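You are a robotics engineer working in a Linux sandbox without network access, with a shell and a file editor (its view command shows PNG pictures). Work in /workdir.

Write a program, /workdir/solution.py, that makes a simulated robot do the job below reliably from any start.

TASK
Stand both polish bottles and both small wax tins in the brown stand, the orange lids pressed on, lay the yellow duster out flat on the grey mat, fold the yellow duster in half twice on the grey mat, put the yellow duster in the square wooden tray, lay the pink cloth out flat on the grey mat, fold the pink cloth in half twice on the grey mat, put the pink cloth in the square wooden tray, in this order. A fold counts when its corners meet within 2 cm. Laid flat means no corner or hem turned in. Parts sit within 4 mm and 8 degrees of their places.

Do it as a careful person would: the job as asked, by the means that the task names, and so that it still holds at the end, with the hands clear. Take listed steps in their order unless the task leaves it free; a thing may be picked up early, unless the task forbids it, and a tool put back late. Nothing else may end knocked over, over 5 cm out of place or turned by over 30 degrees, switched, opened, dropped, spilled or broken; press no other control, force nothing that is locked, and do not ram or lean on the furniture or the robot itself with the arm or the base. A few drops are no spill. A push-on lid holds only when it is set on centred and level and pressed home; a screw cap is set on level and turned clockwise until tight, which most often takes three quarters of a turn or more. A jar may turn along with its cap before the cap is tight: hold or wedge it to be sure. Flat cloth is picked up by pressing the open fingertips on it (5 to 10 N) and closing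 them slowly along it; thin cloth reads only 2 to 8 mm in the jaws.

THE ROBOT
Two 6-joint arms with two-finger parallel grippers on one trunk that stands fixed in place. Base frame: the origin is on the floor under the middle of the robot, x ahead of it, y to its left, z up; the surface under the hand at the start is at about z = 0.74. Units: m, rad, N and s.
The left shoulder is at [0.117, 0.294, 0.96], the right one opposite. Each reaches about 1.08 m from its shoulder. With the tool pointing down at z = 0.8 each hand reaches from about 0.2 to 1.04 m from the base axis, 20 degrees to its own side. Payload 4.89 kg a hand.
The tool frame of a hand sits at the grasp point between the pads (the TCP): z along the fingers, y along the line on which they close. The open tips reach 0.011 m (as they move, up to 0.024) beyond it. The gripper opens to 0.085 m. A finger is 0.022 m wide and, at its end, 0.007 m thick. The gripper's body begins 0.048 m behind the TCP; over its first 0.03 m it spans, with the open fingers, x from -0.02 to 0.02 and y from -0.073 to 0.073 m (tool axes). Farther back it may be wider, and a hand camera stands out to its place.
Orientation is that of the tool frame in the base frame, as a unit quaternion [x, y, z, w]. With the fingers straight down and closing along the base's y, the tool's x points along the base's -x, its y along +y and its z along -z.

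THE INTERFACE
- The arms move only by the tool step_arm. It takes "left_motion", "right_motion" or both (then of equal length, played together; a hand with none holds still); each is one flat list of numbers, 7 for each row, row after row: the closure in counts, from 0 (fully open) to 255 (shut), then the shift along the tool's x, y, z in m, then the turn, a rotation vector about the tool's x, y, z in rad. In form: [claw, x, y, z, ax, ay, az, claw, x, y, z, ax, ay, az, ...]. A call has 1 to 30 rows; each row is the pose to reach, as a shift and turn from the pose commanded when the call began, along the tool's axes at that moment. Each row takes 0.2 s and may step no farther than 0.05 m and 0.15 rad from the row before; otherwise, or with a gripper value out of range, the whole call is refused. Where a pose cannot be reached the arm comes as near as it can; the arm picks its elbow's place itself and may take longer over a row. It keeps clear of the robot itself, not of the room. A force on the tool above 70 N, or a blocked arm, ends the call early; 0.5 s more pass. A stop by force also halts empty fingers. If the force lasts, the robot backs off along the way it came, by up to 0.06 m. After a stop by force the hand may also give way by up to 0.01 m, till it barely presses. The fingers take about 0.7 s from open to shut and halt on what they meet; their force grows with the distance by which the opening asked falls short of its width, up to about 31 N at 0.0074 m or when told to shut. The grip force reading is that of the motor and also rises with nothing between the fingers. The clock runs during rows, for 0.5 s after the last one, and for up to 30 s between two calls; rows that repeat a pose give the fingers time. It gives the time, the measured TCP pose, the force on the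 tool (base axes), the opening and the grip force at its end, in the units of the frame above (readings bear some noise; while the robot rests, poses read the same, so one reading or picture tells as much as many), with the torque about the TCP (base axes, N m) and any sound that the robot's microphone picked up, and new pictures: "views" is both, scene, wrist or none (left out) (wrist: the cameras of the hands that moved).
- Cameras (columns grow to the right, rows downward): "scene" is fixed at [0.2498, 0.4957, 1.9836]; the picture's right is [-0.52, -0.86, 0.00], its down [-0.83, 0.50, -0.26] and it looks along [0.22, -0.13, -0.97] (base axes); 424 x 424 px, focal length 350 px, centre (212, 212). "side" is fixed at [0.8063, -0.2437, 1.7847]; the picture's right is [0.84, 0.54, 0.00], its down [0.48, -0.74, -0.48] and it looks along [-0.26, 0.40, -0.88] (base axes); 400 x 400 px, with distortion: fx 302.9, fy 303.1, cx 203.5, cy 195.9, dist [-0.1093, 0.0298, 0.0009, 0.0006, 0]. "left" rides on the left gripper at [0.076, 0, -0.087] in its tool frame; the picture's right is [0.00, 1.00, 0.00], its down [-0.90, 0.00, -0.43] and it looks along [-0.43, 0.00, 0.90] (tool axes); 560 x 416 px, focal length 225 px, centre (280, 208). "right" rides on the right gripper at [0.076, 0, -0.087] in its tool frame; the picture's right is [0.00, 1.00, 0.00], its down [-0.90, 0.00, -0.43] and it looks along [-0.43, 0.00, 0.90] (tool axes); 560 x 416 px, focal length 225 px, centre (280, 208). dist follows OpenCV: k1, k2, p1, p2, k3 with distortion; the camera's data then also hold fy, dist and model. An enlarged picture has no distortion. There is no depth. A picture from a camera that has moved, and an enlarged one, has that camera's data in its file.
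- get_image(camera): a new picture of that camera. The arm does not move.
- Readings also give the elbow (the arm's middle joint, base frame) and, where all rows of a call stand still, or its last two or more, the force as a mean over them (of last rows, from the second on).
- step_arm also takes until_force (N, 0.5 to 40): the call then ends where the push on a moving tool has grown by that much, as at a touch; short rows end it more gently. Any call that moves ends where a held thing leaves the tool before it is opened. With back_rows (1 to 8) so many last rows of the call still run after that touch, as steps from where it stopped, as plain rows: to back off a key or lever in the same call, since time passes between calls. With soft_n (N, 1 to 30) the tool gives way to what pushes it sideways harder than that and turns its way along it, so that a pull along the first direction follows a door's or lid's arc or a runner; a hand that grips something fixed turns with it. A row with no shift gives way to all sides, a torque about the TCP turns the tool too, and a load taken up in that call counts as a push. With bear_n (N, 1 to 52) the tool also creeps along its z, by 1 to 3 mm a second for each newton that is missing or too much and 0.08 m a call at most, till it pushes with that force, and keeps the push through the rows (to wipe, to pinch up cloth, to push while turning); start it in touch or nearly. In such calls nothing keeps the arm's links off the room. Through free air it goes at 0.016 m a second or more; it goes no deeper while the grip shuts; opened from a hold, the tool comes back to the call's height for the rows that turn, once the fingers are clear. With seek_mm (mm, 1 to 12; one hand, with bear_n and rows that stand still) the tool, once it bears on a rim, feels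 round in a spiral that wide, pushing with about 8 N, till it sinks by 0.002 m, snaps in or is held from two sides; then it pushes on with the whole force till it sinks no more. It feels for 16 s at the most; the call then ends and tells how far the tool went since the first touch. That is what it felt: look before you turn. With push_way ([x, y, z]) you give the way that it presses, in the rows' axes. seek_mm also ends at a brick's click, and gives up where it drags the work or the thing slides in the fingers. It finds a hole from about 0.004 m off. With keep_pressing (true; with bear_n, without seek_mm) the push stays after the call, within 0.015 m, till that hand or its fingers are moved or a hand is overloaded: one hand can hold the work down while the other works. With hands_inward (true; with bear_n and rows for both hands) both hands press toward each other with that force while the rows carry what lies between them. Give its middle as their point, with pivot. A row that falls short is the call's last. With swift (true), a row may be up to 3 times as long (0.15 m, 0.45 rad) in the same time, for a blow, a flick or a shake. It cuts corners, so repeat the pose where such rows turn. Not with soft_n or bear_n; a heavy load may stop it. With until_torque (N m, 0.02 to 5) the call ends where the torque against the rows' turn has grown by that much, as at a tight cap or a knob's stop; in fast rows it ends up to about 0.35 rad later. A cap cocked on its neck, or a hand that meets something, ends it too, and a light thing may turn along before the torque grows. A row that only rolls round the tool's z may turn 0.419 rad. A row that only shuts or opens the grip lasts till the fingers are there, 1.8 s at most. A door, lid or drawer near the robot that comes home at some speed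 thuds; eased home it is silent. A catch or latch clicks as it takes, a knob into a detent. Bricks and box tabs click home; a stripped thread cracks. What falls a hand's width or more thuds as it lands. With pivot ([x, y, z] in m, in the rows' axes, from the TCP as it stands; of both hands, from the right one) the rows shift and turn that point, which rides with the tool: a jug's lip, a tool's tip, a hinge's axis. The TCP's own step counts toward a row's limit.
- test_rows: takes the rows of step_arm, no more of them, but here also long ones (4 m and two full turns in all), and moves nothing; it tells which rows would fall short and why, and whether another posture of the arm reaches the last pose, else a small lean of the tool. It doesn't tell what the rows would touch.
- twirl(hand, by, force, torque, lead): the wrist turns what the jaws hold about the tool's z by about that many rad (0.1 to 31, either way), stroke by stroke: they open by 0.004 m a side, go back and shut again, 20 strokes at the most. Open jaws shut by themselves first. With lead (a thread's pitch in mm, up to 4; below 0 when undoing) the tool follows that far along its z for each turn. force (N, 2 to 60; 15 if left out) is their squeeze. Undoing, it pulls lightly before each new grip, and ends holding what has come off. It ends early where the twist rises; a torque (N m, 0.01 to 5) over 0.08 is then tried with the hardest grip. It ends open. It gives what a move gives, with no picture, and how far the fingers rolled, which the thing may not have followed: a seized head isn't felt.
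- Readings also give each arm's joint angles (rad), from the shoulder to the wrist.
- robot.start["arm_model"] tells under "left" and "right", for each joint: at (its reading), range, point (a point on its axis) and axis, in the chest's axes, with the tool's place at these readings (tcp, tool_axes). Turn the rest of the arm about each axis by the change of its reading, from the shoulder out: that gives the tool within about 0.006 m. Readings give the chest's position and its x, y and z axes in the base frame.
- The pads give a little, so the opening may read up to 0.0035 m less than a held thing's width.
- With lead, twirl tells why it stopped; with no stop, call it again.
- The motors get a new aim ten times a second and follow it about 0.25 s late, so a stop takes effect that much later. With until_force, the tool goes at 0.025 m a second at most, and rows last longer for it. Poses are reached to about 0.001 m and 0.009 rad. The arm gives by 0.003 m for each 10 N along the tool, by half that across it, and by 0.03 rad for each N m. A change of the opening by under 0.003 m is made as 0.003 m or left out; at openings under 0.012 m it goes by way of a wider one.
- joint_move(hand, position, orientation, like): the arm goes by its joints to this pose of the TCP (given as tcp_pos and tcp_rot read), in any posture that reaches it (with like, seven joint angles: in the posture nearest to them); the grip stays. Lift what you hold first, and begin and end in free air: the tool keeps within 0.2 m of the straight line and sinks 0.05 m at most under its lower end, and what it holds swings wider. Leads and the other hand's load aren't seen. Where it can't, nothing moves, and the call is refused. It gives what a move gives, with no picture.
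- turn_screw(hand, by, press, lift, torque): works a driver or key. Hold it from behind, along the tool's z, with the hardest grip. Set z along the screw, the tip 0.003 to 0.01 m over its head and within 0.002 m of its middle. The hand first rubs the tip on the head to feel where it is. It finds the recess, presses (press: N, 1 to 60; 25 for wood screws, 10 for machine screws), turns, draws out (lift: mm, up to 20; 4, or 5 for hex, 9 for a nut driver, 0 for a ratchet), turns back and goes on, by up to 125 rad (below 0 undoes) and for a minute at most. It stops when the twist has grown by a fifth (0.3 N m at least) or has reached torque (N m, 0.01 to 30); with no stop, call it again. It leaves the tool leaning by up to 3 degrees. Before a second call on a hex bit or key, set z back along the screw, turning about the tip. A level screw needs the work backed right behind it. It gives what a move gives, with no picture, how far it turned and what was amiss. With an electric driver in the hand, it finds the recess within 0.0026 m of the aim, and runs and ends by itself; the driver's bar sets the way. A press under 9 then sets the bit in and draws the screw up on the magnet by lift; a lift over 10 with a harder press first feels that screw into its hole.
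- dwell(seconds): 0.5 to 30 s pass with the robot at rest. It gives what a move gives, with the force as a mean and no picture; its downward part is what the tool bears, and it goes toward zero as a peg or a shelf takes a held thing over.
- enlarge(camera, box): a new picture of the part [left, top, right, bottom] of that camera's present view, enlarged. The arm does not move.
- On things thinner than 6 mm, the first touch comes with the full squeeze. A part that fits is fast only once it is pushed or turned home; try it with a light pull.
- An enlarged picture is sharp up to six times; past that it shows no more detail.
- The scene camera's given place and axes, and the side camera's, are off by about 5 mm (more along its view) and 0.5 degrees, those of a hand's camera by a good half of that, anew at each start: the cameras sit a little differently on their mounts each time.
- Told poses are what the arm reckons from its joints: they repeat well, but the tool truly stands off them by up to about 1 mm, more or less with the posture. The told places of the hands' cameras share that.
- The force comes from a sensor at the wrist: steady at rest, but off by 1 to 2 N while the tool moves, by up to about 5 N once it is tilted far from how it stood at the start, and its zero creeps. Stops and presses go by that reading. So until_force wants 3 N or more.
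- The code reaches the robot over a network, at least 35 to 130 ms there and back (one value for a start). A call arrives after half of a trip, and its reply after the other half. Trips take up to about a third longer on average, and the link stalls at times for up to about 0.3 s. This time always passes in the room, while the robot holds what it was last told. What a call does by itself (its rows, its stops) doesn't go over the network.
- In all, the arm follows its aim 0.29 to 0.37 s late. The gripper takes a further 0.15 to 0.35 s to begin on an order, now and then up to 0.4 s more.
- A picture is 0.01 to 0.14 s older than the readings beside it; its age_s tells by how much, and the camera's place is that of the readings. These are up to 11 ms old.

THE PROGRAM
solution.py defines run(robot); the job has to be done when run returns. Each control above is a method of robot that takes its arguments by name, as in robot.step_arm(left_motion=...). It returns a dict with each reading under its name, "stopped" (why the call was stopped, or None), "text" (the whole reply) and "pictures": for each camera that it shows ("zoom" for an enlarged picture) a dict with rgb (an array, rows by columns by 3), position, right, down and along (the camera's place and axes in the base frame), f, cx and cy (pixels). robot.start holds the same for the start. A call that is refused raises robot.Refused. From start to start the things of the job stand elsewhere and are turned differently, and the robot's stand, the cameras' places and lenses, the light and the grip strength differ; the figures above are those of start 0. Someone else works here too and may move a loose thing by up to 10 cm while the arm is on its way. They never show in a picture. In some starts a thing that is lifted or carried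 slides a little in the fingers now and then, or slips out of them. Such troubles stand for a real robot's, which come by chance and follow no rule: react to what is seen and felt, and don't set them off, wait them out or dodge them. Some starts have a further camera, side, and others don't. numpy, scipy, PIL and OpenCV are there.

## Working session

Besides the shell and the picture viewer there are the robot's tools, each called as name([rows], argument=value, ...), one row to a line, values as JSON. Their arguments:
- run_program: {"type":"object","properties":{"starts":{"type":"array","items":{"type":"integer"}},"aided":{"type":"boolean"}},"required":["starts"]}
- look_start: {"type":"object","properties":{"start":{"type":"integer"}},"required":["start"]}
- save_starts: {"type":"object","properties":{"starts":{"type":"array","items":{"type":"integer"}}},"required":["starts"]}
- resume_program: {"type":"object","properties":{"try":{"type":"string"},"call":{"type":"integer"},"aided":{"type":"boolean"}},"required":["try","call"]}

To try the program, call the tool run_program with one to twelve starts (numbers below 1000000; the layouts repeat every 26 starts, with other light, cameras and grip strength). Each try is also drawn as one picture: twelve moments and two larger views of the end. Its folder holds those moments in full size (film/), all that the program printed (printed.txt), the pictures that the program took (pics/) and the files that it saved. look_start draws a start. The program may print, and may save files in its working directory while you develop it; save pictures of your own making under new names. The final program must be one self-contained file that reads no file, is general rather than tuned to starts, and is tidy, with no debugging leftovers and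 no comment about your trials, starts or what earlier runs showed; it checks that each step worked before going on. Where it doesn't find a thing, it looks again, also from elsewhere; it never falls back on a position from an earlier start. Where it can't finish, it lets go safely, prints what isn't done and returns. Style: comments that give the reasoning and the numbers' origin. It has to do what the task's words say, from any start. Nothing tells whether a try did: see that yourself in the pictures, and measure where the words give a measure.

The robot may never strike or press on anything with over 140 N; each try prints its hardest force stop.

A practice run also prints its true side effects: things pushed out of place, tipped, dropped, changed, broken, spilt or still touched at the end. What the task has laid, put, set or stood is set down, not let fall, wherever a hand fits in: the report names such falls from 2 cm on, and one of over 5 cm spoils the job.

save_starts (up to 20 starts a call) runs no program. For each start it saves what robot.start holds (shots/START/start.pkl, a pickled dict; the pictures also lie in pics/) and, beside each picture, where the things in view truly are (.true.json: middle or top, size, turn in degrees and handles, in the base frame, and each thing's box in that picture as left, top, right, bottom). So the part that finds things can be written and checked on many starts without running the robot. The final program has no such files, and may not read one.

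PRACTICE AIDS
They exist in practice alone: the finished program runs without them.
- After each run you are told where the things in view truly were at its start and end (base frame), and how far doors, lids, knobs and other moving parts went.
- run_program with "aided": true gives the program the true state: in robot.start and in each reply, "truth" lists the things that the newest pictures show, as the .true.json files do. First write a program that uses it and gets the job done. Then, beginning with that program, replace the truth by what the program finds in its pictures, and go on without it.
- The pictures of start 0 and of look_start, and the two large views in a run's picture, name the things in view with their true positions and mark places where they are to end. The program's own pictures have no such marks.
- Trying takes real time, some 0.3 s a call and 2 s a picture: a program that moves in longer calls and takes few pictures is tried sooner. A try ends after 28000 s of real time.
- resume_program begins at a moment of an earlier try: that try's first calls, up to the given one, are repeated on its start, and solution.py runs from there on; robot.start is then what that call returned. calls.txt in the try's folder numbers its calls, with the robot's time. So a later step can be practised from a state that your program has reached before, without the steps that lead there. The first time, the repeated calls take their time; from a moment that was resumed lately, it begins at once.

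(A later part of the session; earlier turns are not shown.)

run_program(starts=[260,261,262,264,265,267,268,271,274,279,280,283], aided=true)

```text
start 260: the program ran to its end; ended at 1836 s after 964 calls; force stops 0; side effects: none; picture: runs/079_start260/film.png
truly, at the start (base frame, m): small wax tin middle [0.389, 0.098, 0.758], turned -119.0 degrees; polish bottle middle [0.403, 0.02, 0.783], turned -70.0 degrees; small wax tin middle [0.46, -0.109, 0.758], turned 14.0 degrees; polish bottle middle [0.405, -0.044, 0.783], turned 100.0 degrees; orange tin lid middle [0.504, -0.019, 0.747], turned 24.0 degrees; orange tin lid middle [0.488, 0.121, 0.747], turned 47.0 degrees; yellow duster middle [0.484, 0.774, 0.757], its own corners [[0.518, 0.657, 0.745], [0.52, 0.746, 0.741], [0.417, 0.857, 0.769], [0.557, 0.741, 0.741]], 23% lying open; grey mat top [0.605, 0.405, 0.742], turned -90.0 degrees; cloth tray top [0.791, -0.004, 0.747], turned -91.0 degrees; pink cloth middle [0.738, 0.828, 0.761], its own corners [[0.747, 0.925, 0.741], [0.729, 0.854, 0.741], [0.682, 0.793, 0.783], [0.725, 0.887, 0.741]], 23% lying open; brown polish stand middle [0.59, -0.006, 0.755], turned -90.0 degrees; square wooden tray middle [0.791, -0.004, 0.757], turned -91.0 degrees
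truly, at the end (base frame, m): small wax tin middle [0.591, 0.085, 0.772], turned -120.0 degrees; polish bottle middle [0.591, -0.048, 0.797], turned -70.0 degrees; small wax tin middle [0.591, 0.017, 0.772], turned 10.0 degrees; polish bottle middle [0.59, -0.106, 0.797], turned 101.0 degrees; orange tin lid middle [0.591, 0.017, 0.786], turned 91.0 degrees; orange tin lid middle [0.591, 0.085, 0.787], turned 39.0 degrees; yellow duster middle [0.79, -0.029, 0.751], its own corners [[0.725, 0.033, 0.752], [0.716, 0.046, 0.75], [0.716, 0.048, 0.748], [0.728, 0.027, 0.754]], 27% lying open; grey mat top [0.605, 0.405, 0.742], turned -90.0 degrees; cloth tray top [0.791, -0.004, 0.747], turned -91.0 degrees; pink cloth middle [0.461, 0.339, 0.749], its own corners [[0.349, 0.212, 0.743], [0.391, 0.479, 0.743], [0.612, 0.337, 0.743], [0.361, 0.254, 0.747]], 57% lying open; brown polish stand middle [0.59, -0.006, 0.755], turned -90.0 degrees; square wooden tray middle [0.791, -0.004, 0.757], turned -91.0 degrees; orange t-shirt middle [0.555, -0.344, 0.752], its own corners (two of the hem, then the upper outer ends) [[0.361, -0.341, 0.745], [0.357, -0.354, 0.765], [0.509, -0.426, 0.759], [0.504, -0.264, 0.759]], the middle of its top edge [0.665, -0.358, 0.759], 37% lying open
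The corners of the yellow duster may be over 2 cm apart.
Not done: the pink cloth is not laid flat

start 261: the program ran to its end; ended at 1899 s after 953 calls; force stops 0; side effects: none; picture: runs/079_start261/film.png
truly, at the start (base frame, m): small wax tin middle [0.49, -0.154, 0.758], turned -113.0 degrees; polish bottle middle [0.591, -0.221, 0.783], turned 154.0 degrees; small wax tin middle [0.478, -0.073, 0.758], turned -165.0 degrees; polish bottle middle [0.575, -0.33, 0.783], turned -5.0 degrees; orange tin lid middle [0.567, -0.112, 0.747], turned -169.0 degrees; orange tin lid middle [0.643, -0.133, 0.747], turned -80.0 degrees; yellow duster middle [0.531, 0.687, 0.758], its own corners [[0.51, 0.57, 0.741], [0.57, 0.651, 0.741], [0.497, 0.799, 0.749], [0.545, 0.599, 0.75]], 20% lying open; grey mat top [0.755, 0.205, 0.742], turned -90.0 degrees; cloth tray top [0.936, -0.217, 0.747], turned -91.0 degrees; pink cloth middle [0.806, 0.578, 0.761], its own corners [[0.834, 0.679, 0.741], [0.806, 0.602, 0.741], [0.798, 0.528, 0.781], [0.788, 0.659, 0.742]], 24% lying open; brown polish stand middle [0.74, -0.206, 0.755], turned -90.0 degrees
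truly, at the end (base frame, m): small wax tin middle [0.743, -0.177, 0.772], turned -114.0 degrees; polish bottle middle [0.742, -0.241, 0.797], turned 151.0 degrees; small wax tin middle [0.744, -0.108, 0.772], turned -164.0 degrees; polish bottle middle [0.742, -0.299, 0.797], turned -8.0 degrees; orange tin lid middle [0.744, -0.107, 0.787], turned -171.0 degrees; orange tin lid middle [0.743, -0.177, 0.786], turned -22.0 degrees; yellow duster middle [0.919, -0.227, 0.751], its own corners [[1.004, -0.174, 0.756], [0.993, -0.161, 0.748], [0.994, -0.152, 0.748], [1.005, -0.172, 0.753]], 27% lying open; grey mat top [0.755, 0.205, 0.742], turned -90.0 degrees; cloth tray top [0.936, -0.217, 0.747], turned -91.0 degrees; pink cloth middle [0.7, 0.142, 0.744], its own corners [[0.844, 0.22, 0.743], [0.549, 0.21, 0.744], [0.553, 0.208, 0.75], [0.846, 0.219, 0.747]], 51% lying open; brown polish stand middle [0.742, -0.2, 0.755], turned -91.0 degrees; orange t-shirt middle [0.705, -0.544, 0.752], its own corners (two of the hem, then the upper outer ends) [[0.511, -0.541, 0.745], [0.507, -0.554, 0.765], [0.659, -0.626, 0.759], [0.654, -0.464, 0.759]], the middle of its top edge [0.815, -0.558, 0.759], 37% lying open; square wooden tray middle [0.936, -0.217, 0.757], turned -91.0 degrees
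Not done: the pink cloth is not folded

start 262: the program ran to its end; ended at 1987 s after 998 calls; force stops 0; side effects: none; picture: runs/079_start262/film.png
truly, at the start (base frame, m): small wax tin middle [0.302, -0.018, 0.758], turned -65.0 degrees; polish bottle middle [0.431, 0.201, 0.783], turned 89.0 degrees; small wax tin middle [0.421, -0.043, 0.758], turned 47.0 degrees; polish bottle middle [0.447, 0.033, 0.783], turned 118.0 degrees; orange tin lid middle [0.355, 0.215, 0.747], turned -59.0 degrees; orange tin lid middle [0.371, 0.124, 0.747], turned 146.0 degrees; yellow duster middle [0.408, 0.911, 0.761], its own corners [[0.447, 0.8, 0.747], [0.44, 0.892, 0.741], [0.396, 1.058, 0.753], [0.431, 0.835, 0.768]], 24% lying open; grey mat top [0.555, 0.505, 0.742], turned -90.0 degrees; cloth tray top [0.736, 0.096, 0.747], turned -96.0 degrees; pink cloth middle [0.63, 0.925, 0.757], its own corners [[0.614, 1.04, 0.741], [0.61, 0.925, 0.741], [0.638, 0.772, 0.741], [0.559, 0.98, 0.746]], 32% lying open; brown polish stand middle [0.54, 0.094, 0.755], turned -90.0 degrees; square wooden tray middle [0.736, 0.096, 0.757], turned -96.0 degrees; orange t-shirt middle [0.505, -0.244, 0.752], its own corners (two of the hem, then the upper outer ends) [[0.311, -0.241, 0.745], [0.307, -0.254, 0.765], [0.459, -0.326, 0.759], [0.454, -0.164, 0.759]], the middle of its top edge [0.615, -0.258, 0.759], 37% lying open
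truly, at the end (base frame, m): small wax tin middle [0.547, 0.191, 0.772], turned -66.0 degrees; polish bottle middle [0.542, 0.059, 0.797], turned 91.0 degrees; small wax tin middle [0.543, 0.123, 0.772], turned 46.0 degrees; polish bottle middle [0.539, 0.0, 0.797], turned 119.0 degrees; orange tin lid middle [0.547, 0.191, 0.786], turned -60.0 degrees; orange tin lid middle [0.543, 0.123, 0.786], turned 145.0 degrees; yellow duster middle [0.722, 0.065, 0.753], its own corners [[0.648, 0.139, 0.748], [0.647, 0.122, 0.761], [0.648, 0.134, 0.76], [0.655, 0.137, 0.755]], 24% lying open; grey mat top [0.555, 0.505, 0.742], turned -90.0 degrees; cloth tray top [0.736, 0.096, 0.747], turned -96.0 degrees; pink cloth middle [0.61, 0.366, 0.749], its own corners [[0.541, 0.289, 0.757], [0.583, 0.311, 0.743], [0.546, 0.289, 0.743], [0.539, 0.295, 0.743]], 26% lying open; brown polish stand middle [0.543, 0.1, 0.755], turned -92.0 degrees; square wooden tray middle [0.736, 0.096, 0.757], turned -96.0 degrees; orange t-shirt middle [0.505, -0.244, 0.752], its own corners (two of the hem, then the upper outer ends) [[0.311, -0.241, 0.745], [0.307, -0.254, 0.765], [0.459, -0.326, 0.759], [0.454, -0.164, 0.759]], the middle of its top edge [0.615, -0.258, 0.759], 37% lying open
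Not done: the pink cloth is folded only once

start 264: the program ran to its end; ended at 1837 s after 933 calls; force stops 0; side effects: none; picture: runs/079_start264/film.png
truly, at the start (base frame, m): small wax tin middle [0.603, -0.519, 0.758], turned -146.0 degrees; polish bottle middle [0.615, -0.437, 0.783], turned -141.0 degrees; small wax tin middle [0.684, -0.509, 0.758], turned 162.0 degrees; polish bottle middle [0.767, -0.455, 0.783], turned 123.0 degrees; orange tin lid middle [0.61, -0.313, 0.747], turned 65.0 degrees; orange tin lid middle [0.751, -0.331, 0.747], turned 87.0 degrees; yellow duster middle [0.75, 0.447, 0.761], its own corners [[0.77, 0.332, 0.741], [0.776, 0.414, 0.741], [0.716, 0.541, 0.757], [0.744, 0.373, 0.752]], 19% lying open; grey mat top [0.855, 0.005, 0.742], turned -90.0 degrees; cloth tray top [1.027, -0.394, 0.747], turned -89.0 degrees; pink cloth middle [0.995, 0.378, 0.759], its own corners [[1.006, 0.479, 0.741], [0.982, 0.394, 0.741], [0.96, 0.345, 0.783], [0.971, 0.466, 0.741]], 26% lying open; brown polish stand middle [0.84, -0.406, 0.755], turned -90.0 degrees
truly, at the end (base frame, m): small wax tin middle [0.84, -0.315, 0.772], turned -135.0 degrees; polish bottle middle [0.84, -0.447, 0.797], turned -139.0 degrees; small wax tin middle [0.841, -0.383, 0.772], turned -172.0 degrees; polish bottle middle [0.84, -0.505, 0.797], turned 123.0 degrees; orange tin lid middle [0.841, -0.315, 0.787], turned 65.0 degrees; orange tin lid middle [0.841, -0.383, 0.787], turned 147.0 degrees; yellow duster middle [0.972, -0.132, 0.749], its own corners [[0.892, -0.072, 0.743], [0.908, -0.062, 0.745], [0.905, -0.051, 0.743], [0.897, -0.087, 0.745]], 27% lying open; grey mat top [0.855, 0.005, 0.742],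 turned -90.0 degrees; cloth tray top [1.027, -0.394, 0.747], turned -89.0 degrees; pink cloth middle [0.995, 0.378, 0.759], its own corners [[1.006, 0.479, 0.741], [0.982, 0.394, 0.741], [0.96, 0.345, 0.783], [0.971, 0.466, 0.741]], 26% lying open; brown polish stand middle [0.84, -0.406, 0.755], turned -90.0 degrees
Not done: the yellow duster is not in the tray
Not done: the pink cloth is not laid flat

start 265: the program ran to its end; ended at 1795 s after 919 calls; force stops 0; side effects: none; picture: runs/079_start265/film.png
truly, at the start (base frame, m): small wax tin middle [0.473, -0.028, 0.758], turned -100.0 degrees; polish bottle middle [0.4, -0.1, 0.783], turned 48.0 degrees; small wax tin middle [0.545, -0.06, 0.758], turned 179.0 degrees; polish bottle middle [0.56, 0.097, 0.783], turned -22.0 degrees; orange tin lid middle [0.454, 0.053, 0.747], turned 118.0 degrees; orange tin lid middle [0.41, 0.143, 0.748], turned 135.0 degrees; yellow duster middle [0.46, 0.831, 0.759], its own corners [[0.511, 0.729, 0.741], [0.498, 0.805, 0.741], [0.404, 0.932, 0.741], [0.489, 0.766, 0.761]], 21% lying open; grey mat top [0.655, 0.405, 0.742], turned -90.0 degrees; cloth tray top [0.85, -0.008, 0.747], turned -93.0 degrees; pink cloth middle [0.705, 0.827, 0.764], its own corners [[0.726, 0.934, 0.741], [0.7, 0.858, 0.741], [0.686, 0.785, 0.778], [0.681, 0.873, 0.741]], 23% lying open; brown polish stand middle [0.64, -0.006, 0.755], turned -90.0 degrees; square wooden tray middle [0.85, -0.008, 0.757], turned -93.0 degrees
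truly, at the end (base frame, m): small wax tin middle [0.641, 0.086, 0.772], turned -98.0 degrees; polish bottle middle [0.641, -0.048, 0.797], turned 48.0 degrees; small wax tin middle [0.642, 0.016, 0.772], turned -121.0 degrees; polish bottle middle [0.641, -0.106, 0.797], turned -25.0 degrees; orange tin lid middle [0.642, 0.016, 0.786], turned 120.0 degrees; orange tin lid middle [0.641, 0.086, 0.786], turned 132.0 degrees; yellow duster middle [0.851, -0.028, 0.752], its own corners [[0.778, 0.044, 0.749], [0.799, 0.043, 0.756], [0.786, 0.051, 0.75], [0.783, 0.05, 0.749]], 26% lying open; grey mat top [0.655, 0.405, 0.742], turned -90.0 degrees; cloth tray top [0.85, -0.008, 0.747], turned -93.0 degrees; pink cloth middle [0.574, 0.497, 0.751], its own corners [[0.54, 0.451, 0.743], [0.59, 0.306, 0.752], [0.627, 0.493, 0.743], [0.581, 0.605, 0.75]], 57% lying open; brown polish stand middle [0.64, -0.006, 0.755], turned -90.0 degrees; square wooden tray middle [0.85, -0.008, 0.757], turned -93.0 degrees; orange t-shirt middle [0.605, -0.344, 0.752], its own corners (two of the hem, then the upper outer ends) [[0.411, -0.341, 0.745], [0.407, -0.354, 0.765], [0.559, -0.426, 0.759], [0.554, -0.264, 0.759]], the middle of its top edge [0.715, -0.358, 0.759], 37% lying open
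Not done: the pink cloth is not laid flat

start 267: the program ran to its end; ended at 1654 s after 819 calls; force stops 0; side effects: none; picture: runs/079_start267/film.png
truly, at the start (base frame, m): small wax tin middle [0.45, -0.382, 0.758], turned -83.0 degrees; polish bottle middle [0.452, -0.454, 0.783], turned -134.0 degrees; small wax tin middle [0.537, -0.423, 0.758], turned -38.0 degrees; polish bottle middle [0.537, -0.301, 0.783], turned 8.0 degrees; orange tin lid middle [0.409, -0.283, 0.747], turned 174.0 degrees; orange tin lid middle [0.506, -0.524, 0.747], turned -77.0 degrees; yellow duster middle [0.509, 0.414, 0.761], its own corners [[0.48, 0.311, 0.741], [0.542, 0.38, 0.741], [0.491, 0.513, 0.774], [0.463, 0.331, 0.741]], 18% lying open; grey mat top [0.655, 0.005, 0.742], turned -90.0 degrees; cloth tray top [0.836, -0.401, 0.747], turned -89.0 degrees; pink cloth middle [0.767, 0.444, 0.759], its own corners [[0.737, 0.523, 0.741], [0.754, 0.45, 0.741], [0.733, 0.389, 0.78], [0.72, 0.513, 0.741]], 24% lying open; brown polish stand middle [0.64, -0.406, 0.755], turned -90.0 degrees
truly, at the end (base frame, m): small wax tin middle [0.641, -0.315, 0.772], turned -81.0 degrees; polish bottle middle [0.64, -0.505, 0.797], turned -122.0 degrees; small wax tin middle [0.64, -0.384, 0.772], turned -5.0 degrees; polish bottle middle [0.64, -0.448, 0.797], turned 8.0 degrees; orange tin lid middle [0.641, -0.315, 0.787], turned 172.0 degrees; orange tin lid middle [0.64, -0.384, 0.787], turned -59.0 degrees; yellow duster middle [0.828, -0.425, 0.752], its own corners [[0.75, -0.365, 0.754], [0.762, -0.367, 0.765], [0.755, -0.355, 0.751], [0.756, -0.371, 0.755]], 26% lying open; grey mat top [0.655, 0.005, 0.742], turned -90.0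 degrees; cloth tray top [0.836, -0.401, 0.747], turned -89.0 degrees; pink cloth middle [0.479, -0.002, 0.745], its own corners [[0.538, 0.154, 0.743], [0.556, -0.128, 0.744], [0.555, -0.153, 0.744], [0.536, 0.121, 0.743]], 51% lying open; brown polish stand middle [0.64, -0.406, 0.755], turned -90.0 degrees; square wooden tray middle [0.836, -0.401, 0.757], turned -89.0 degrees; orange t-shirt middle [0.605, -0.744, 0.752], its own corners (two of the hem, then the upper outer ends) [[0.411, -0.741, 0.745], [0.407, -0.754, 0.765], [0.559, -0.826, 0.759], [0.554, -0.664, 0.759]], the middle of its top edge [0.715, -0.758, 0.759], 37% lying open
Not done: the pink cloth is not laid flat

start 268: the program ran to its end; ended at 1889 s after 948 calls; force stops 0; side effects: none; picture: runs/079_start268/film.png
truly, at the start (base frame, m): small wax tin middle [0.393, 0.035, 0.758], turned -5.0 degrees; polish bottle middle [0.549, -0.029, 0.783], turned -20.0 degrees; small wax tin middle [0.386, -0.09, 0.758], turned -70.0 degrees; polish bottle middle [0.484, 0.051, 0.783], turned 161.0 degrees; orange tin lid middle [0.512, -0.115, 0.747], turned -13.0 degrees; orange tin lid middle [0.477, 0.132, 0.747], turned 77.0 degrees; yellow duster middle [0.46, 0.867, 0.761], its own corners [[0.52, 0.774, 0.741], [0.507, 0.841, 0.741], [0.416, 0.956, 0.741], [0.473, 0.787, 0.75]], 19% lying open; grey mat top [0.655, 0.455, 0.742], turned -90.0 degrees; cloth tray top [0.851, 0.037, 0.747], turned -89.0 degrees; pink cloth middle [0.723, 0.864, 0.757], its own corners [[0.745, 0.963, 0.741], [0.733, 0.902, 0.741], [0.655, 0.858, 0.749], [0.709, 0.965, 0.742]], 28% lying open; brown polish stand middle [0.64, 0.044, 0.755], turned -90.0 degrees
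truly, at the end (base frame, m): small wax tin middle [0.642, 0.067, 0.772], turned -8.0 degrees; polish bottle middle [0.64, -0.055, 0.797], turned -19.0 degrees; small wax tin middle [0.641, 0.136, 0.772], turned -72.0 degrees; polish bottle middle [0.641, 0.002, 0.797], turned 164.0 degrees; orange tin lid middle [0.641, 0.136, 0.786], turned -12.0 degrees; orange tin lid middle [0.642, 0.067, 0.786], turned 79.0 degrees; yellow duster middle [0.847, 0.002, 0.753], its own corners [[0.905, 0.087, 0.759], [0.905, 0.087, 0.757], [0.909, 0.087, 0.748], [0.889, 0.068, 0.755]], 25% lying open; grey mat top [0.655, 0.455, 0.742], turned -90.0 degrees; cloth tray top [0.851, 0.037, 0.747], turned -89.0 degrees; pink cloth middle [0.542, 0.311, 0.751], its own corners [[0.598, 0.379, 0.743], [0.602, 0.378, 0.748], [0.618, 0.378, 0.749], [0.616, 0.385, 0.744]], 24% lying open; brown polish stand middle [0.64, 0.044, 0.755], turned -90.0 degrees; square wooden tray middle [0.851, 0.037, 0.757], turned -89.0 degrees; orange t-shirt middle [0.605, -0.294, 0.752], its own corners (two of the hem, then the upper outer ends) [[0.411, -0.291, 0.745], [0.407, -0.304, 0.765], [0.559, -0.376, 0.759], [0.554, -0.214, 0.759]], the middle of its top edge [0.715, -0.308, 0.759], 37% lying open
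The corners of the yellow duster may be over 2 cm apart.
Not done: the pink cloth is folded only once

start 271: the program ran to its end; ended at 1736 s after 904 calls; force stops 0; side effects: none; picture: runs/079_start271/film.png
truly, at the start (base frame, m): small wax tin middle [0.433, -0.052, 0.758], turned -59.0 degrees; polish bottle middle [0.32, -0.119, 0.783], turned 109.0 degrees; small wax tin middle [0.449, 0.024, 0.758], turned -178.0 degrees; polish bottle middle [0.47, -0.119, 0.783], turned -13.0 degrees; orange tin lid middle [0.335, 0.103, 0.747], turned 129.0 degrees; orange tin lid middle [0.427, 0.105, 0.747], turned 15.0 degrees; yellow duster middle [0.343, 0.834, 0.762], its own corners [[0.395, 0.735, 0.748], [0.392, 0.823, 0.741], [0.291, 0.922, 0.741], [0.366, 0.748, 0.758]], 18% lying open; grey mat top [0.555, 0.405, 0.742], turned -90.0 degrees; cloth tray top [0.737, -0.024, 0.747], turned -88.0 degrees; pink cloth middle [0.659, 0.849, 0.761], its own corners [[0.648, 0.94, 0.741], [0.657, 0.854, 0.741], [0.605, 0.804, 0.774], [0.644, 0.924, 0.741]], 24% lying open; brown polish stand middle [0.54, -0.006, 0.755], turned -90.0 degrees; square wooden tray middle [0.737, -0.024, 0.757], turned -88.0 degrees
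truly, at the end (base frame, m): small wax tin middle [0.541, 0.017, 0.772], turned -51.0 degrees; polish bottle middle [0.54, -0.048, 0.797], turned 104.0 degrees; small wax tin middle [0.54, 0.085, 0.772], turned -176.0 degrees; polish bottle middle [0.54, -0.105, 0.797], turned -12.0 degrees; orange tin lid middle [0.54, 0.085, 0.786], turned 129.0 degrees; orange tin lid middle [0.541, 0.017, 0.786], turned -7.0 degrees; yellow duster middle [0.736, -0.047, 0.751], its own corners [[0.653, 0.005, 0.752], [0.666, 0.024, 0.748], [0.661, 0.027, 0.749], [0.662, 0.0, 0.756]], 26% lying open; grey mat top [0.555, 0.405, 0.742], turned -90.0 degrees; cloth tray top [0.737, -0.024, 0.747], turned -88.0 degrees; pink cloth middle [0.738, -0.008, 0.759], its own corners [[0.809, 0.069, 0.758], [0.796, 0.063, 0.76], [0.808, 0.061, 0.748], [0.809, 0.055, 0.758]], 26% lying open; brown polish stand middle [0.54, -0.006, 0.755], turned -90.0 degrees; square wooden tray middle [0.737, -0.024, 0.757], turned -88.0 degrees; orange t-shirt middle [0.505, -0.344, 0.752], its own corners (two of the hem, then the upper outer ends) [[0.311, -0.341, 0.745], [0.307, -0.354, 0.765], [0.459, -0.426, 0.759], [0.454, -0.264, 0.759]], the middle of its top edge [0.615, -0.358, 0.759], 37% lying open
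Not done: the pink cloth is not in the tray

start 274: the program ran to its end; ended at 2070 s after 1126 calls; force stops 0; side effects: none; picture: runs/079_start274/film.png
truly, at the start (base frame, m): small wax tin middle [0.35, -0.069, 0.758], turned -175.0 degrees; polish bottle middle [0.474, -0.152, 0.783], turned 111.0 degrees; small wax tin middle [0.501, -0.049, 0.758], turned 165.0 degrees; polish bottle middle [0.365, -0.146, 0.783], turned -17.0 degrees; orange tin lid middle [0.377, 0.041, 0.747], turned 132.0 degrees; orange tin lid middle [0.492, 0.024, 0.747], turned 4.0 degrees; yellow duster middle [0.413, 0.809, 0.76], its own corners [[0.391, 0.696, 0.758], [0.439, 0.77, 0.741], [0.396, 0.91, 0.762], [0.412, 0.731, 0.762]], 18% lying open; grey mat top [0.605, 0.355, 0.742], turned -90.0 degrees; cloth tray top [0.768, -0.062, 0.747], turned -88.0 degrees; pink cloth middle [0.627, 0.747, 0.76], its own corners [[0.653, 0.851, 0.741], [0.624, 0.763, 0.741], [0.621, 0.711, 0.778], [0.586, 0.83, 0.742]], 27% lying open; brown polish stand middle [0.59, -0.056, 0.755], turned -90.0 degrees; square wooden tray middle [0.768, -0.062, 0.757], turned -88.0 degrees
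truly, at the end (base frame, m): small wax tin middle [0.35, -0.069, 0.758], turned -175.0 degrees; polish bottle middle [0.512, -0.269, 0.757], turned 51.0 degrees; small wax tin middle [0.501, -0.049, 0.758], turned 165.0 degrees; polish bottle middle [0.615, -0.155, 0.797], turned -13.0 degrees; orange tin lid middle [0.377, 0.041, 0.747], turned 132.0 degrees; orange tin lid middle [0.492, 0.024, 0.747], turned 4.0 degrees; yellow duster middle [0.77, -0.086, 0.751], its own corners [[0.692, -0.027, 0.753], [0.7, -0.011, 0.748], [0.698, -0.01, 0.755], [0.7, -0.011, 0.76]], 26% lying open; grey mat top [0.605, 0.355, 0.742], turned -90.0 degrees; cloth tray top [0.769, -0.062, 0.747], turned -88.0 degrees; pink cloth middle [0.53, 0.406, 0.753], its own corners [[0.588, 0.587, 0.743], [0.482, 0.408, 0.75], [0.521, 0.232, 0.743], [0.595, 0.303, 0.743]], 40% lying open; brown polish stand middle [0.604, -0.056, 0.755], turned -84.0 degrees; square wooden tray middle [0.769, -0.062, 0.757], turned -88.0 degrees; orange t-shirt middle [0.555, -0.394, 0.752], its own corners (two of the hem, then the upper outer ends) [[0.361, -0.391, 0.745], [0.357, -0.404, 0.765], [0.509, -0.476, 0.759], [0.504, -0.314, 0.759]], the middle of its top edge [0.665, -0.408, 0.759], 37% lying open
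Not done: the stand is not filled
Not done: the pink cloth is not laid flat

start 279: the program ran to its end; ended at 1867 s after 953 calls; force stops 0; side effects: none; picture: runs/079_start279/film.png
truly, at the start (base frame, m): small wax tin middle [0.307, -0.107, 0.758], turned 38.0 degrees; polish bottle middle [0.353, -0.181, 0.783], turned 8.0 degrees; small wax tin middle [0.303, -0.025, 0.758], turned -10.0 degrees; polish bottle middle [0.387, -0.011, 0.783], turned -155.0 degrees; orange tin lid middle [0.255, 0.054, 0.747], turned -82.0 degrees; orange tin lid middle [0.355, 0.065, 0.747], turned -6.0 degrees; yellow duster middle [0.377, 0.779, 0.766], its own corners [[0.436, 0.68, 0.741], [0.425, 0.749, 0.741], [0.299, 0.865, 0.741], [0.407, 0.735, 0.772]], 17% lying open; grey mat top [0.505, 0.355, 0.742], turned -90.0 degrees; cloth tray top [0.687, -0.065, 0.747], turned -93.0 degrees; pink cloth middle [0.626, 0.805, 0.758], its own corners [[0.598, 0.891, 0.741], [0.598, 0.831, 0.741], [0.648, 0.649, 0.763], [0.551, 0.865, 0.742]], 30% lying open; brown polish stand middle [0.49, -0.056, 0.755], turned -90.0 degrees; square wooden tray middle [0.687, -0.065, 0.757], turned -93.0 degrees
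truly, at the end (base frame, m): small wax tin middle [0.49, 0.036, 0.772], turned 38.0 degrees; polish bottle middle [0.489, -0.155, 0.797], turned 11.0 degrees; small wax tin middle [0.491, -0.033, 0.772], turned -8.0 degrees; polish bottle middle [0.489, -0.098, 0.797], turned -154.0 degrees; orange tin lid middle [0.49, 0.036, 0.787], turned -84.0 degrees; orange tin lid middle [0.491, -0.033, 0.786], turned -10.0 degrees; yellow duster middle [0.678, -0.088, 0.752], its own corners [[0.609, -0.011, 0.751], [0.611, -0.009, 0.752], [0.599, -0.03, 0.752], [0.617, -0.015, 0.748]], 26% lying open; grey mat top [0.505, 0.355, 0.742], turned -90.0 degrees; cloth tray top [0.687, -0.065, 0.747], turned -93.0 degrees; pink cloth middle [0.548, 0.273, 0.744], its own corners [[0.617, 0.42, 0.753], [0.619, 0.129, 0.747], [0.624, 0.121, 0.743], [0.615, 0.411, 0.751]], 53% lying open; brown polish stand middle [0.49, -0.056, 0.755], turned -90.0 degrees; square wooden tray middle [0.687, -0.065, 0.757], turned -93.0 degrees; orange t-shirt middle [0.455, -0.394, 0.752], its own corners (two of the hem, then the upper outer ends) [[0.261, -0.391, 0.745], [0.257, -0.404, 0.765], [0.409, -0.476, 0.759], [0.404, -0.314, 0.759]], the middle of its top edge [0.565, -0.408, 0.759], 37% lying open
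Not done: the pink cloth is not folded

start 280: the program ran to its end; ended at 1977 s after 1031 calls; force stops 0; side effects: none; picture: runs/079_start280/film.png
truly, at the start (base frame, m): small wax tin middle [0.386, 0.063, 0.758], turned -71.0 degrees; polish bottle middle [0.421, -0.08, 0.783], turned 17.0 degrees; small wax tin middle [0.506, -0.063, 0.758], turned -96.0 degrees; polish bottle middle [0.348, -0.052, 0.783], turned -174.0 degrees; orange tin lid middle [0.408, 0.138, 0.747], turned 179.0 degrees; orange tin lid middle [0.509, 0.135, 0.747], turned -94.0 degrees; yellow duster middle [0.5, 0.921, 0.763], its own corners [[0.518, 0.807, 0.752], [0.538, 0.901, 0.741], [0.486, 1.033, 0.78], [0.503, 0.841, 0.765]], 19% lying open; grey mat top [0.605, 0.455, 0.742], turned -90.0 degrees; cloth tray top [0.79, 0.024, 0.747], turned -94.0 degrees; pink cloth middle [0.733, 0.833, 0.761], its own corners [[0.77, 0.926, 0.741], [0.73, 0.868, 0.745], [0.715, 0.799, 0.783], [0.711, 0.903, 0.752]], 24% lying open; brown polish stand middle [0.59, 0.044, 0.755], turned -90.0 degrees
truly, at the end (base frame, m): small wax tin middle [0.591, 0.136, 0.772], turned -69.0 degrees; polish bottle middle [0.59, -0.056, 0.797], turned -12.0 degrees; small wax tin middle [0.591, 0.066, 0.772], turned -43.0 degrees; polish bottle middle [0.59, 0.002, 0.797], turned -177.0 degrees; orange tin lid middle [0.591, 0.136, 0.786], turned 177.0 degrees; orange tin lid middle [0.591, 0.066, 0.786], turned -63.0 degrees; yellow duster middle [0.788, -0.009, 0.753], its own corners [[0.716, 0.058, 0.755], [0.699, 0.054, 0.748], [0.703, 0.052, 0.748], [0.756, 0.042, 0.755]], 26% lying open; grey mat top [0.605, 0.455, 0.742], turned -90.0 degrees;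 cloth tray top [0.79, 0.024, 0.747], turned -94.0 degrees; pink cloth middle [0.515, 0.428, 0.746], its own corners [[0.471, 0.447, 0.745], [0.34, 0.308, 0.752], [0.651, 0.271, 0.746], [0.677, 0.566, 0.743]], 86% lying open; brown polish stand middle [0.59, 0.044, 0.755], turned -90.0 degrees; square wooden tray middle [0.79, 0.024, 0.757], turned -94.0 degrees; orange t-shirt middle [0.555, -0.294, 0.752], its own corners (two of the hem, then the upper outer ends) [[0.361, -0.291, 0.745], [0.357, -0.304, 0.765], [0.509, -0.376, 0.759], [0.504, -0.214, 0.759]], the middle of its top edge [0.665, -0.308, 0.759], 37% lying open
Not done: the pink cloth is not laid flat

start 283: the program ran to its end; ended at 2040 s after 1053 calls; force stops 0; side effects: none; picture: runs/079_start283/film.png
truly, at the start (base frame, m): small wax tin middle [0.543, -0.519, 0.758], turned -15.0 degrees; polish bottle middle [0.432, -0.474, 0.783], turned -84.0 degrees; small wax tin middle [0.519, -0.347, 0.758], turned 102.0 degrees; polish bottle middle [0.611, -0.454, 0.783], turned 12.0 degrees; orange tin lid middle [0.436, -0.389, 0.747], turned -170.0 degrees; orange tin lid middle [0.481, -0.258, 0.747], turned -164.0 degrees; yellow duster middle [0.558, 0.522, 0.758], its own corners [[0.612, 0.409, 0.748], [0.603, 0.505, 0.741], [0.487, 0.594, 0.763], [0.57, 0.444, 0.753]], 18% lying open; grey mat top [0.705, 0.055, 0.742], turned -90.0 degrees; cloth tray top [0.9, -0.344, 0.747], turned -91.0 degrees; pink cloth middle [0.799, 0.434, 0.761], its own corners [[0.854, 0.52, 0.741], [0.811, 0.45, 0.741], [0.776, 0.403, 0.782], [0.764, 0.533, 0.742]], 28% lying open; brown polish stand middle [0.69, -0.356, 0.755], turned -90.0 degrees
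truly, at the end (base frame, m): small wax tin middle [0.543, -0.519, 0.758], turned -15.0 degrees; polish bottle middle [0.676, -0.46, 0.782], turned -68.0 degrees; small wax tin middle [0.519, -0.347, 0.758], turned 102.0 degrees; polish bottle middle [0.72, -0.447, 0.782], turned 30.0 degrees; orange tin lid middle [0.436, -0.389, 0.747], turned -170.0 degrees; orange tin lid middle [0.481, -0.258, 0.747], turned -164.0 degrees; yellow duster middle [0.605, -0.008, 0.744], its own corners [[0.468, 0.158, 0.747], [0.742, 0.131, 0.764], [0.744, -0.172, 0.745], [0.468, -0.137, 0.761]], 96% lying open; grey mat top [0.705, 0.055, 0.742], turned -90.0 degrees; cloth tray top [0.919, -0.334, 0.747], turned -86.0 degrees; pink cloth middle [0.799, 0.434, 0.761], its own corners [[0.854, 0.52, 0.741], [0.811, 0.45, 0.741], [0.776, 0.403, 0.782], [0.764, 0.533, 0.742]], 28% lying open; brown polish stand middle [0.743, -0.352, 0.755], turned -76.0 degrees; orange t-shirt middle [0.655, -0.694, 0.752], its own corners (two of the hem, then the upper outer ends) [[0.461, -0.691, 0.745], [0.457, -0.704, 0.765], [0.609, -0.776, 0.759], [0.604, -0.614, 0.759]], the middle of its top edge [0.765, -0.708, 0.759], 37% lying open; square wooden tray middle [0.919, -0.334, 0.757], turned -86.0 degrees
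Not done: the stand is not filled
Not done: the yellow duster is not laid flat
Not done: the pink cloth is not laid flat
```

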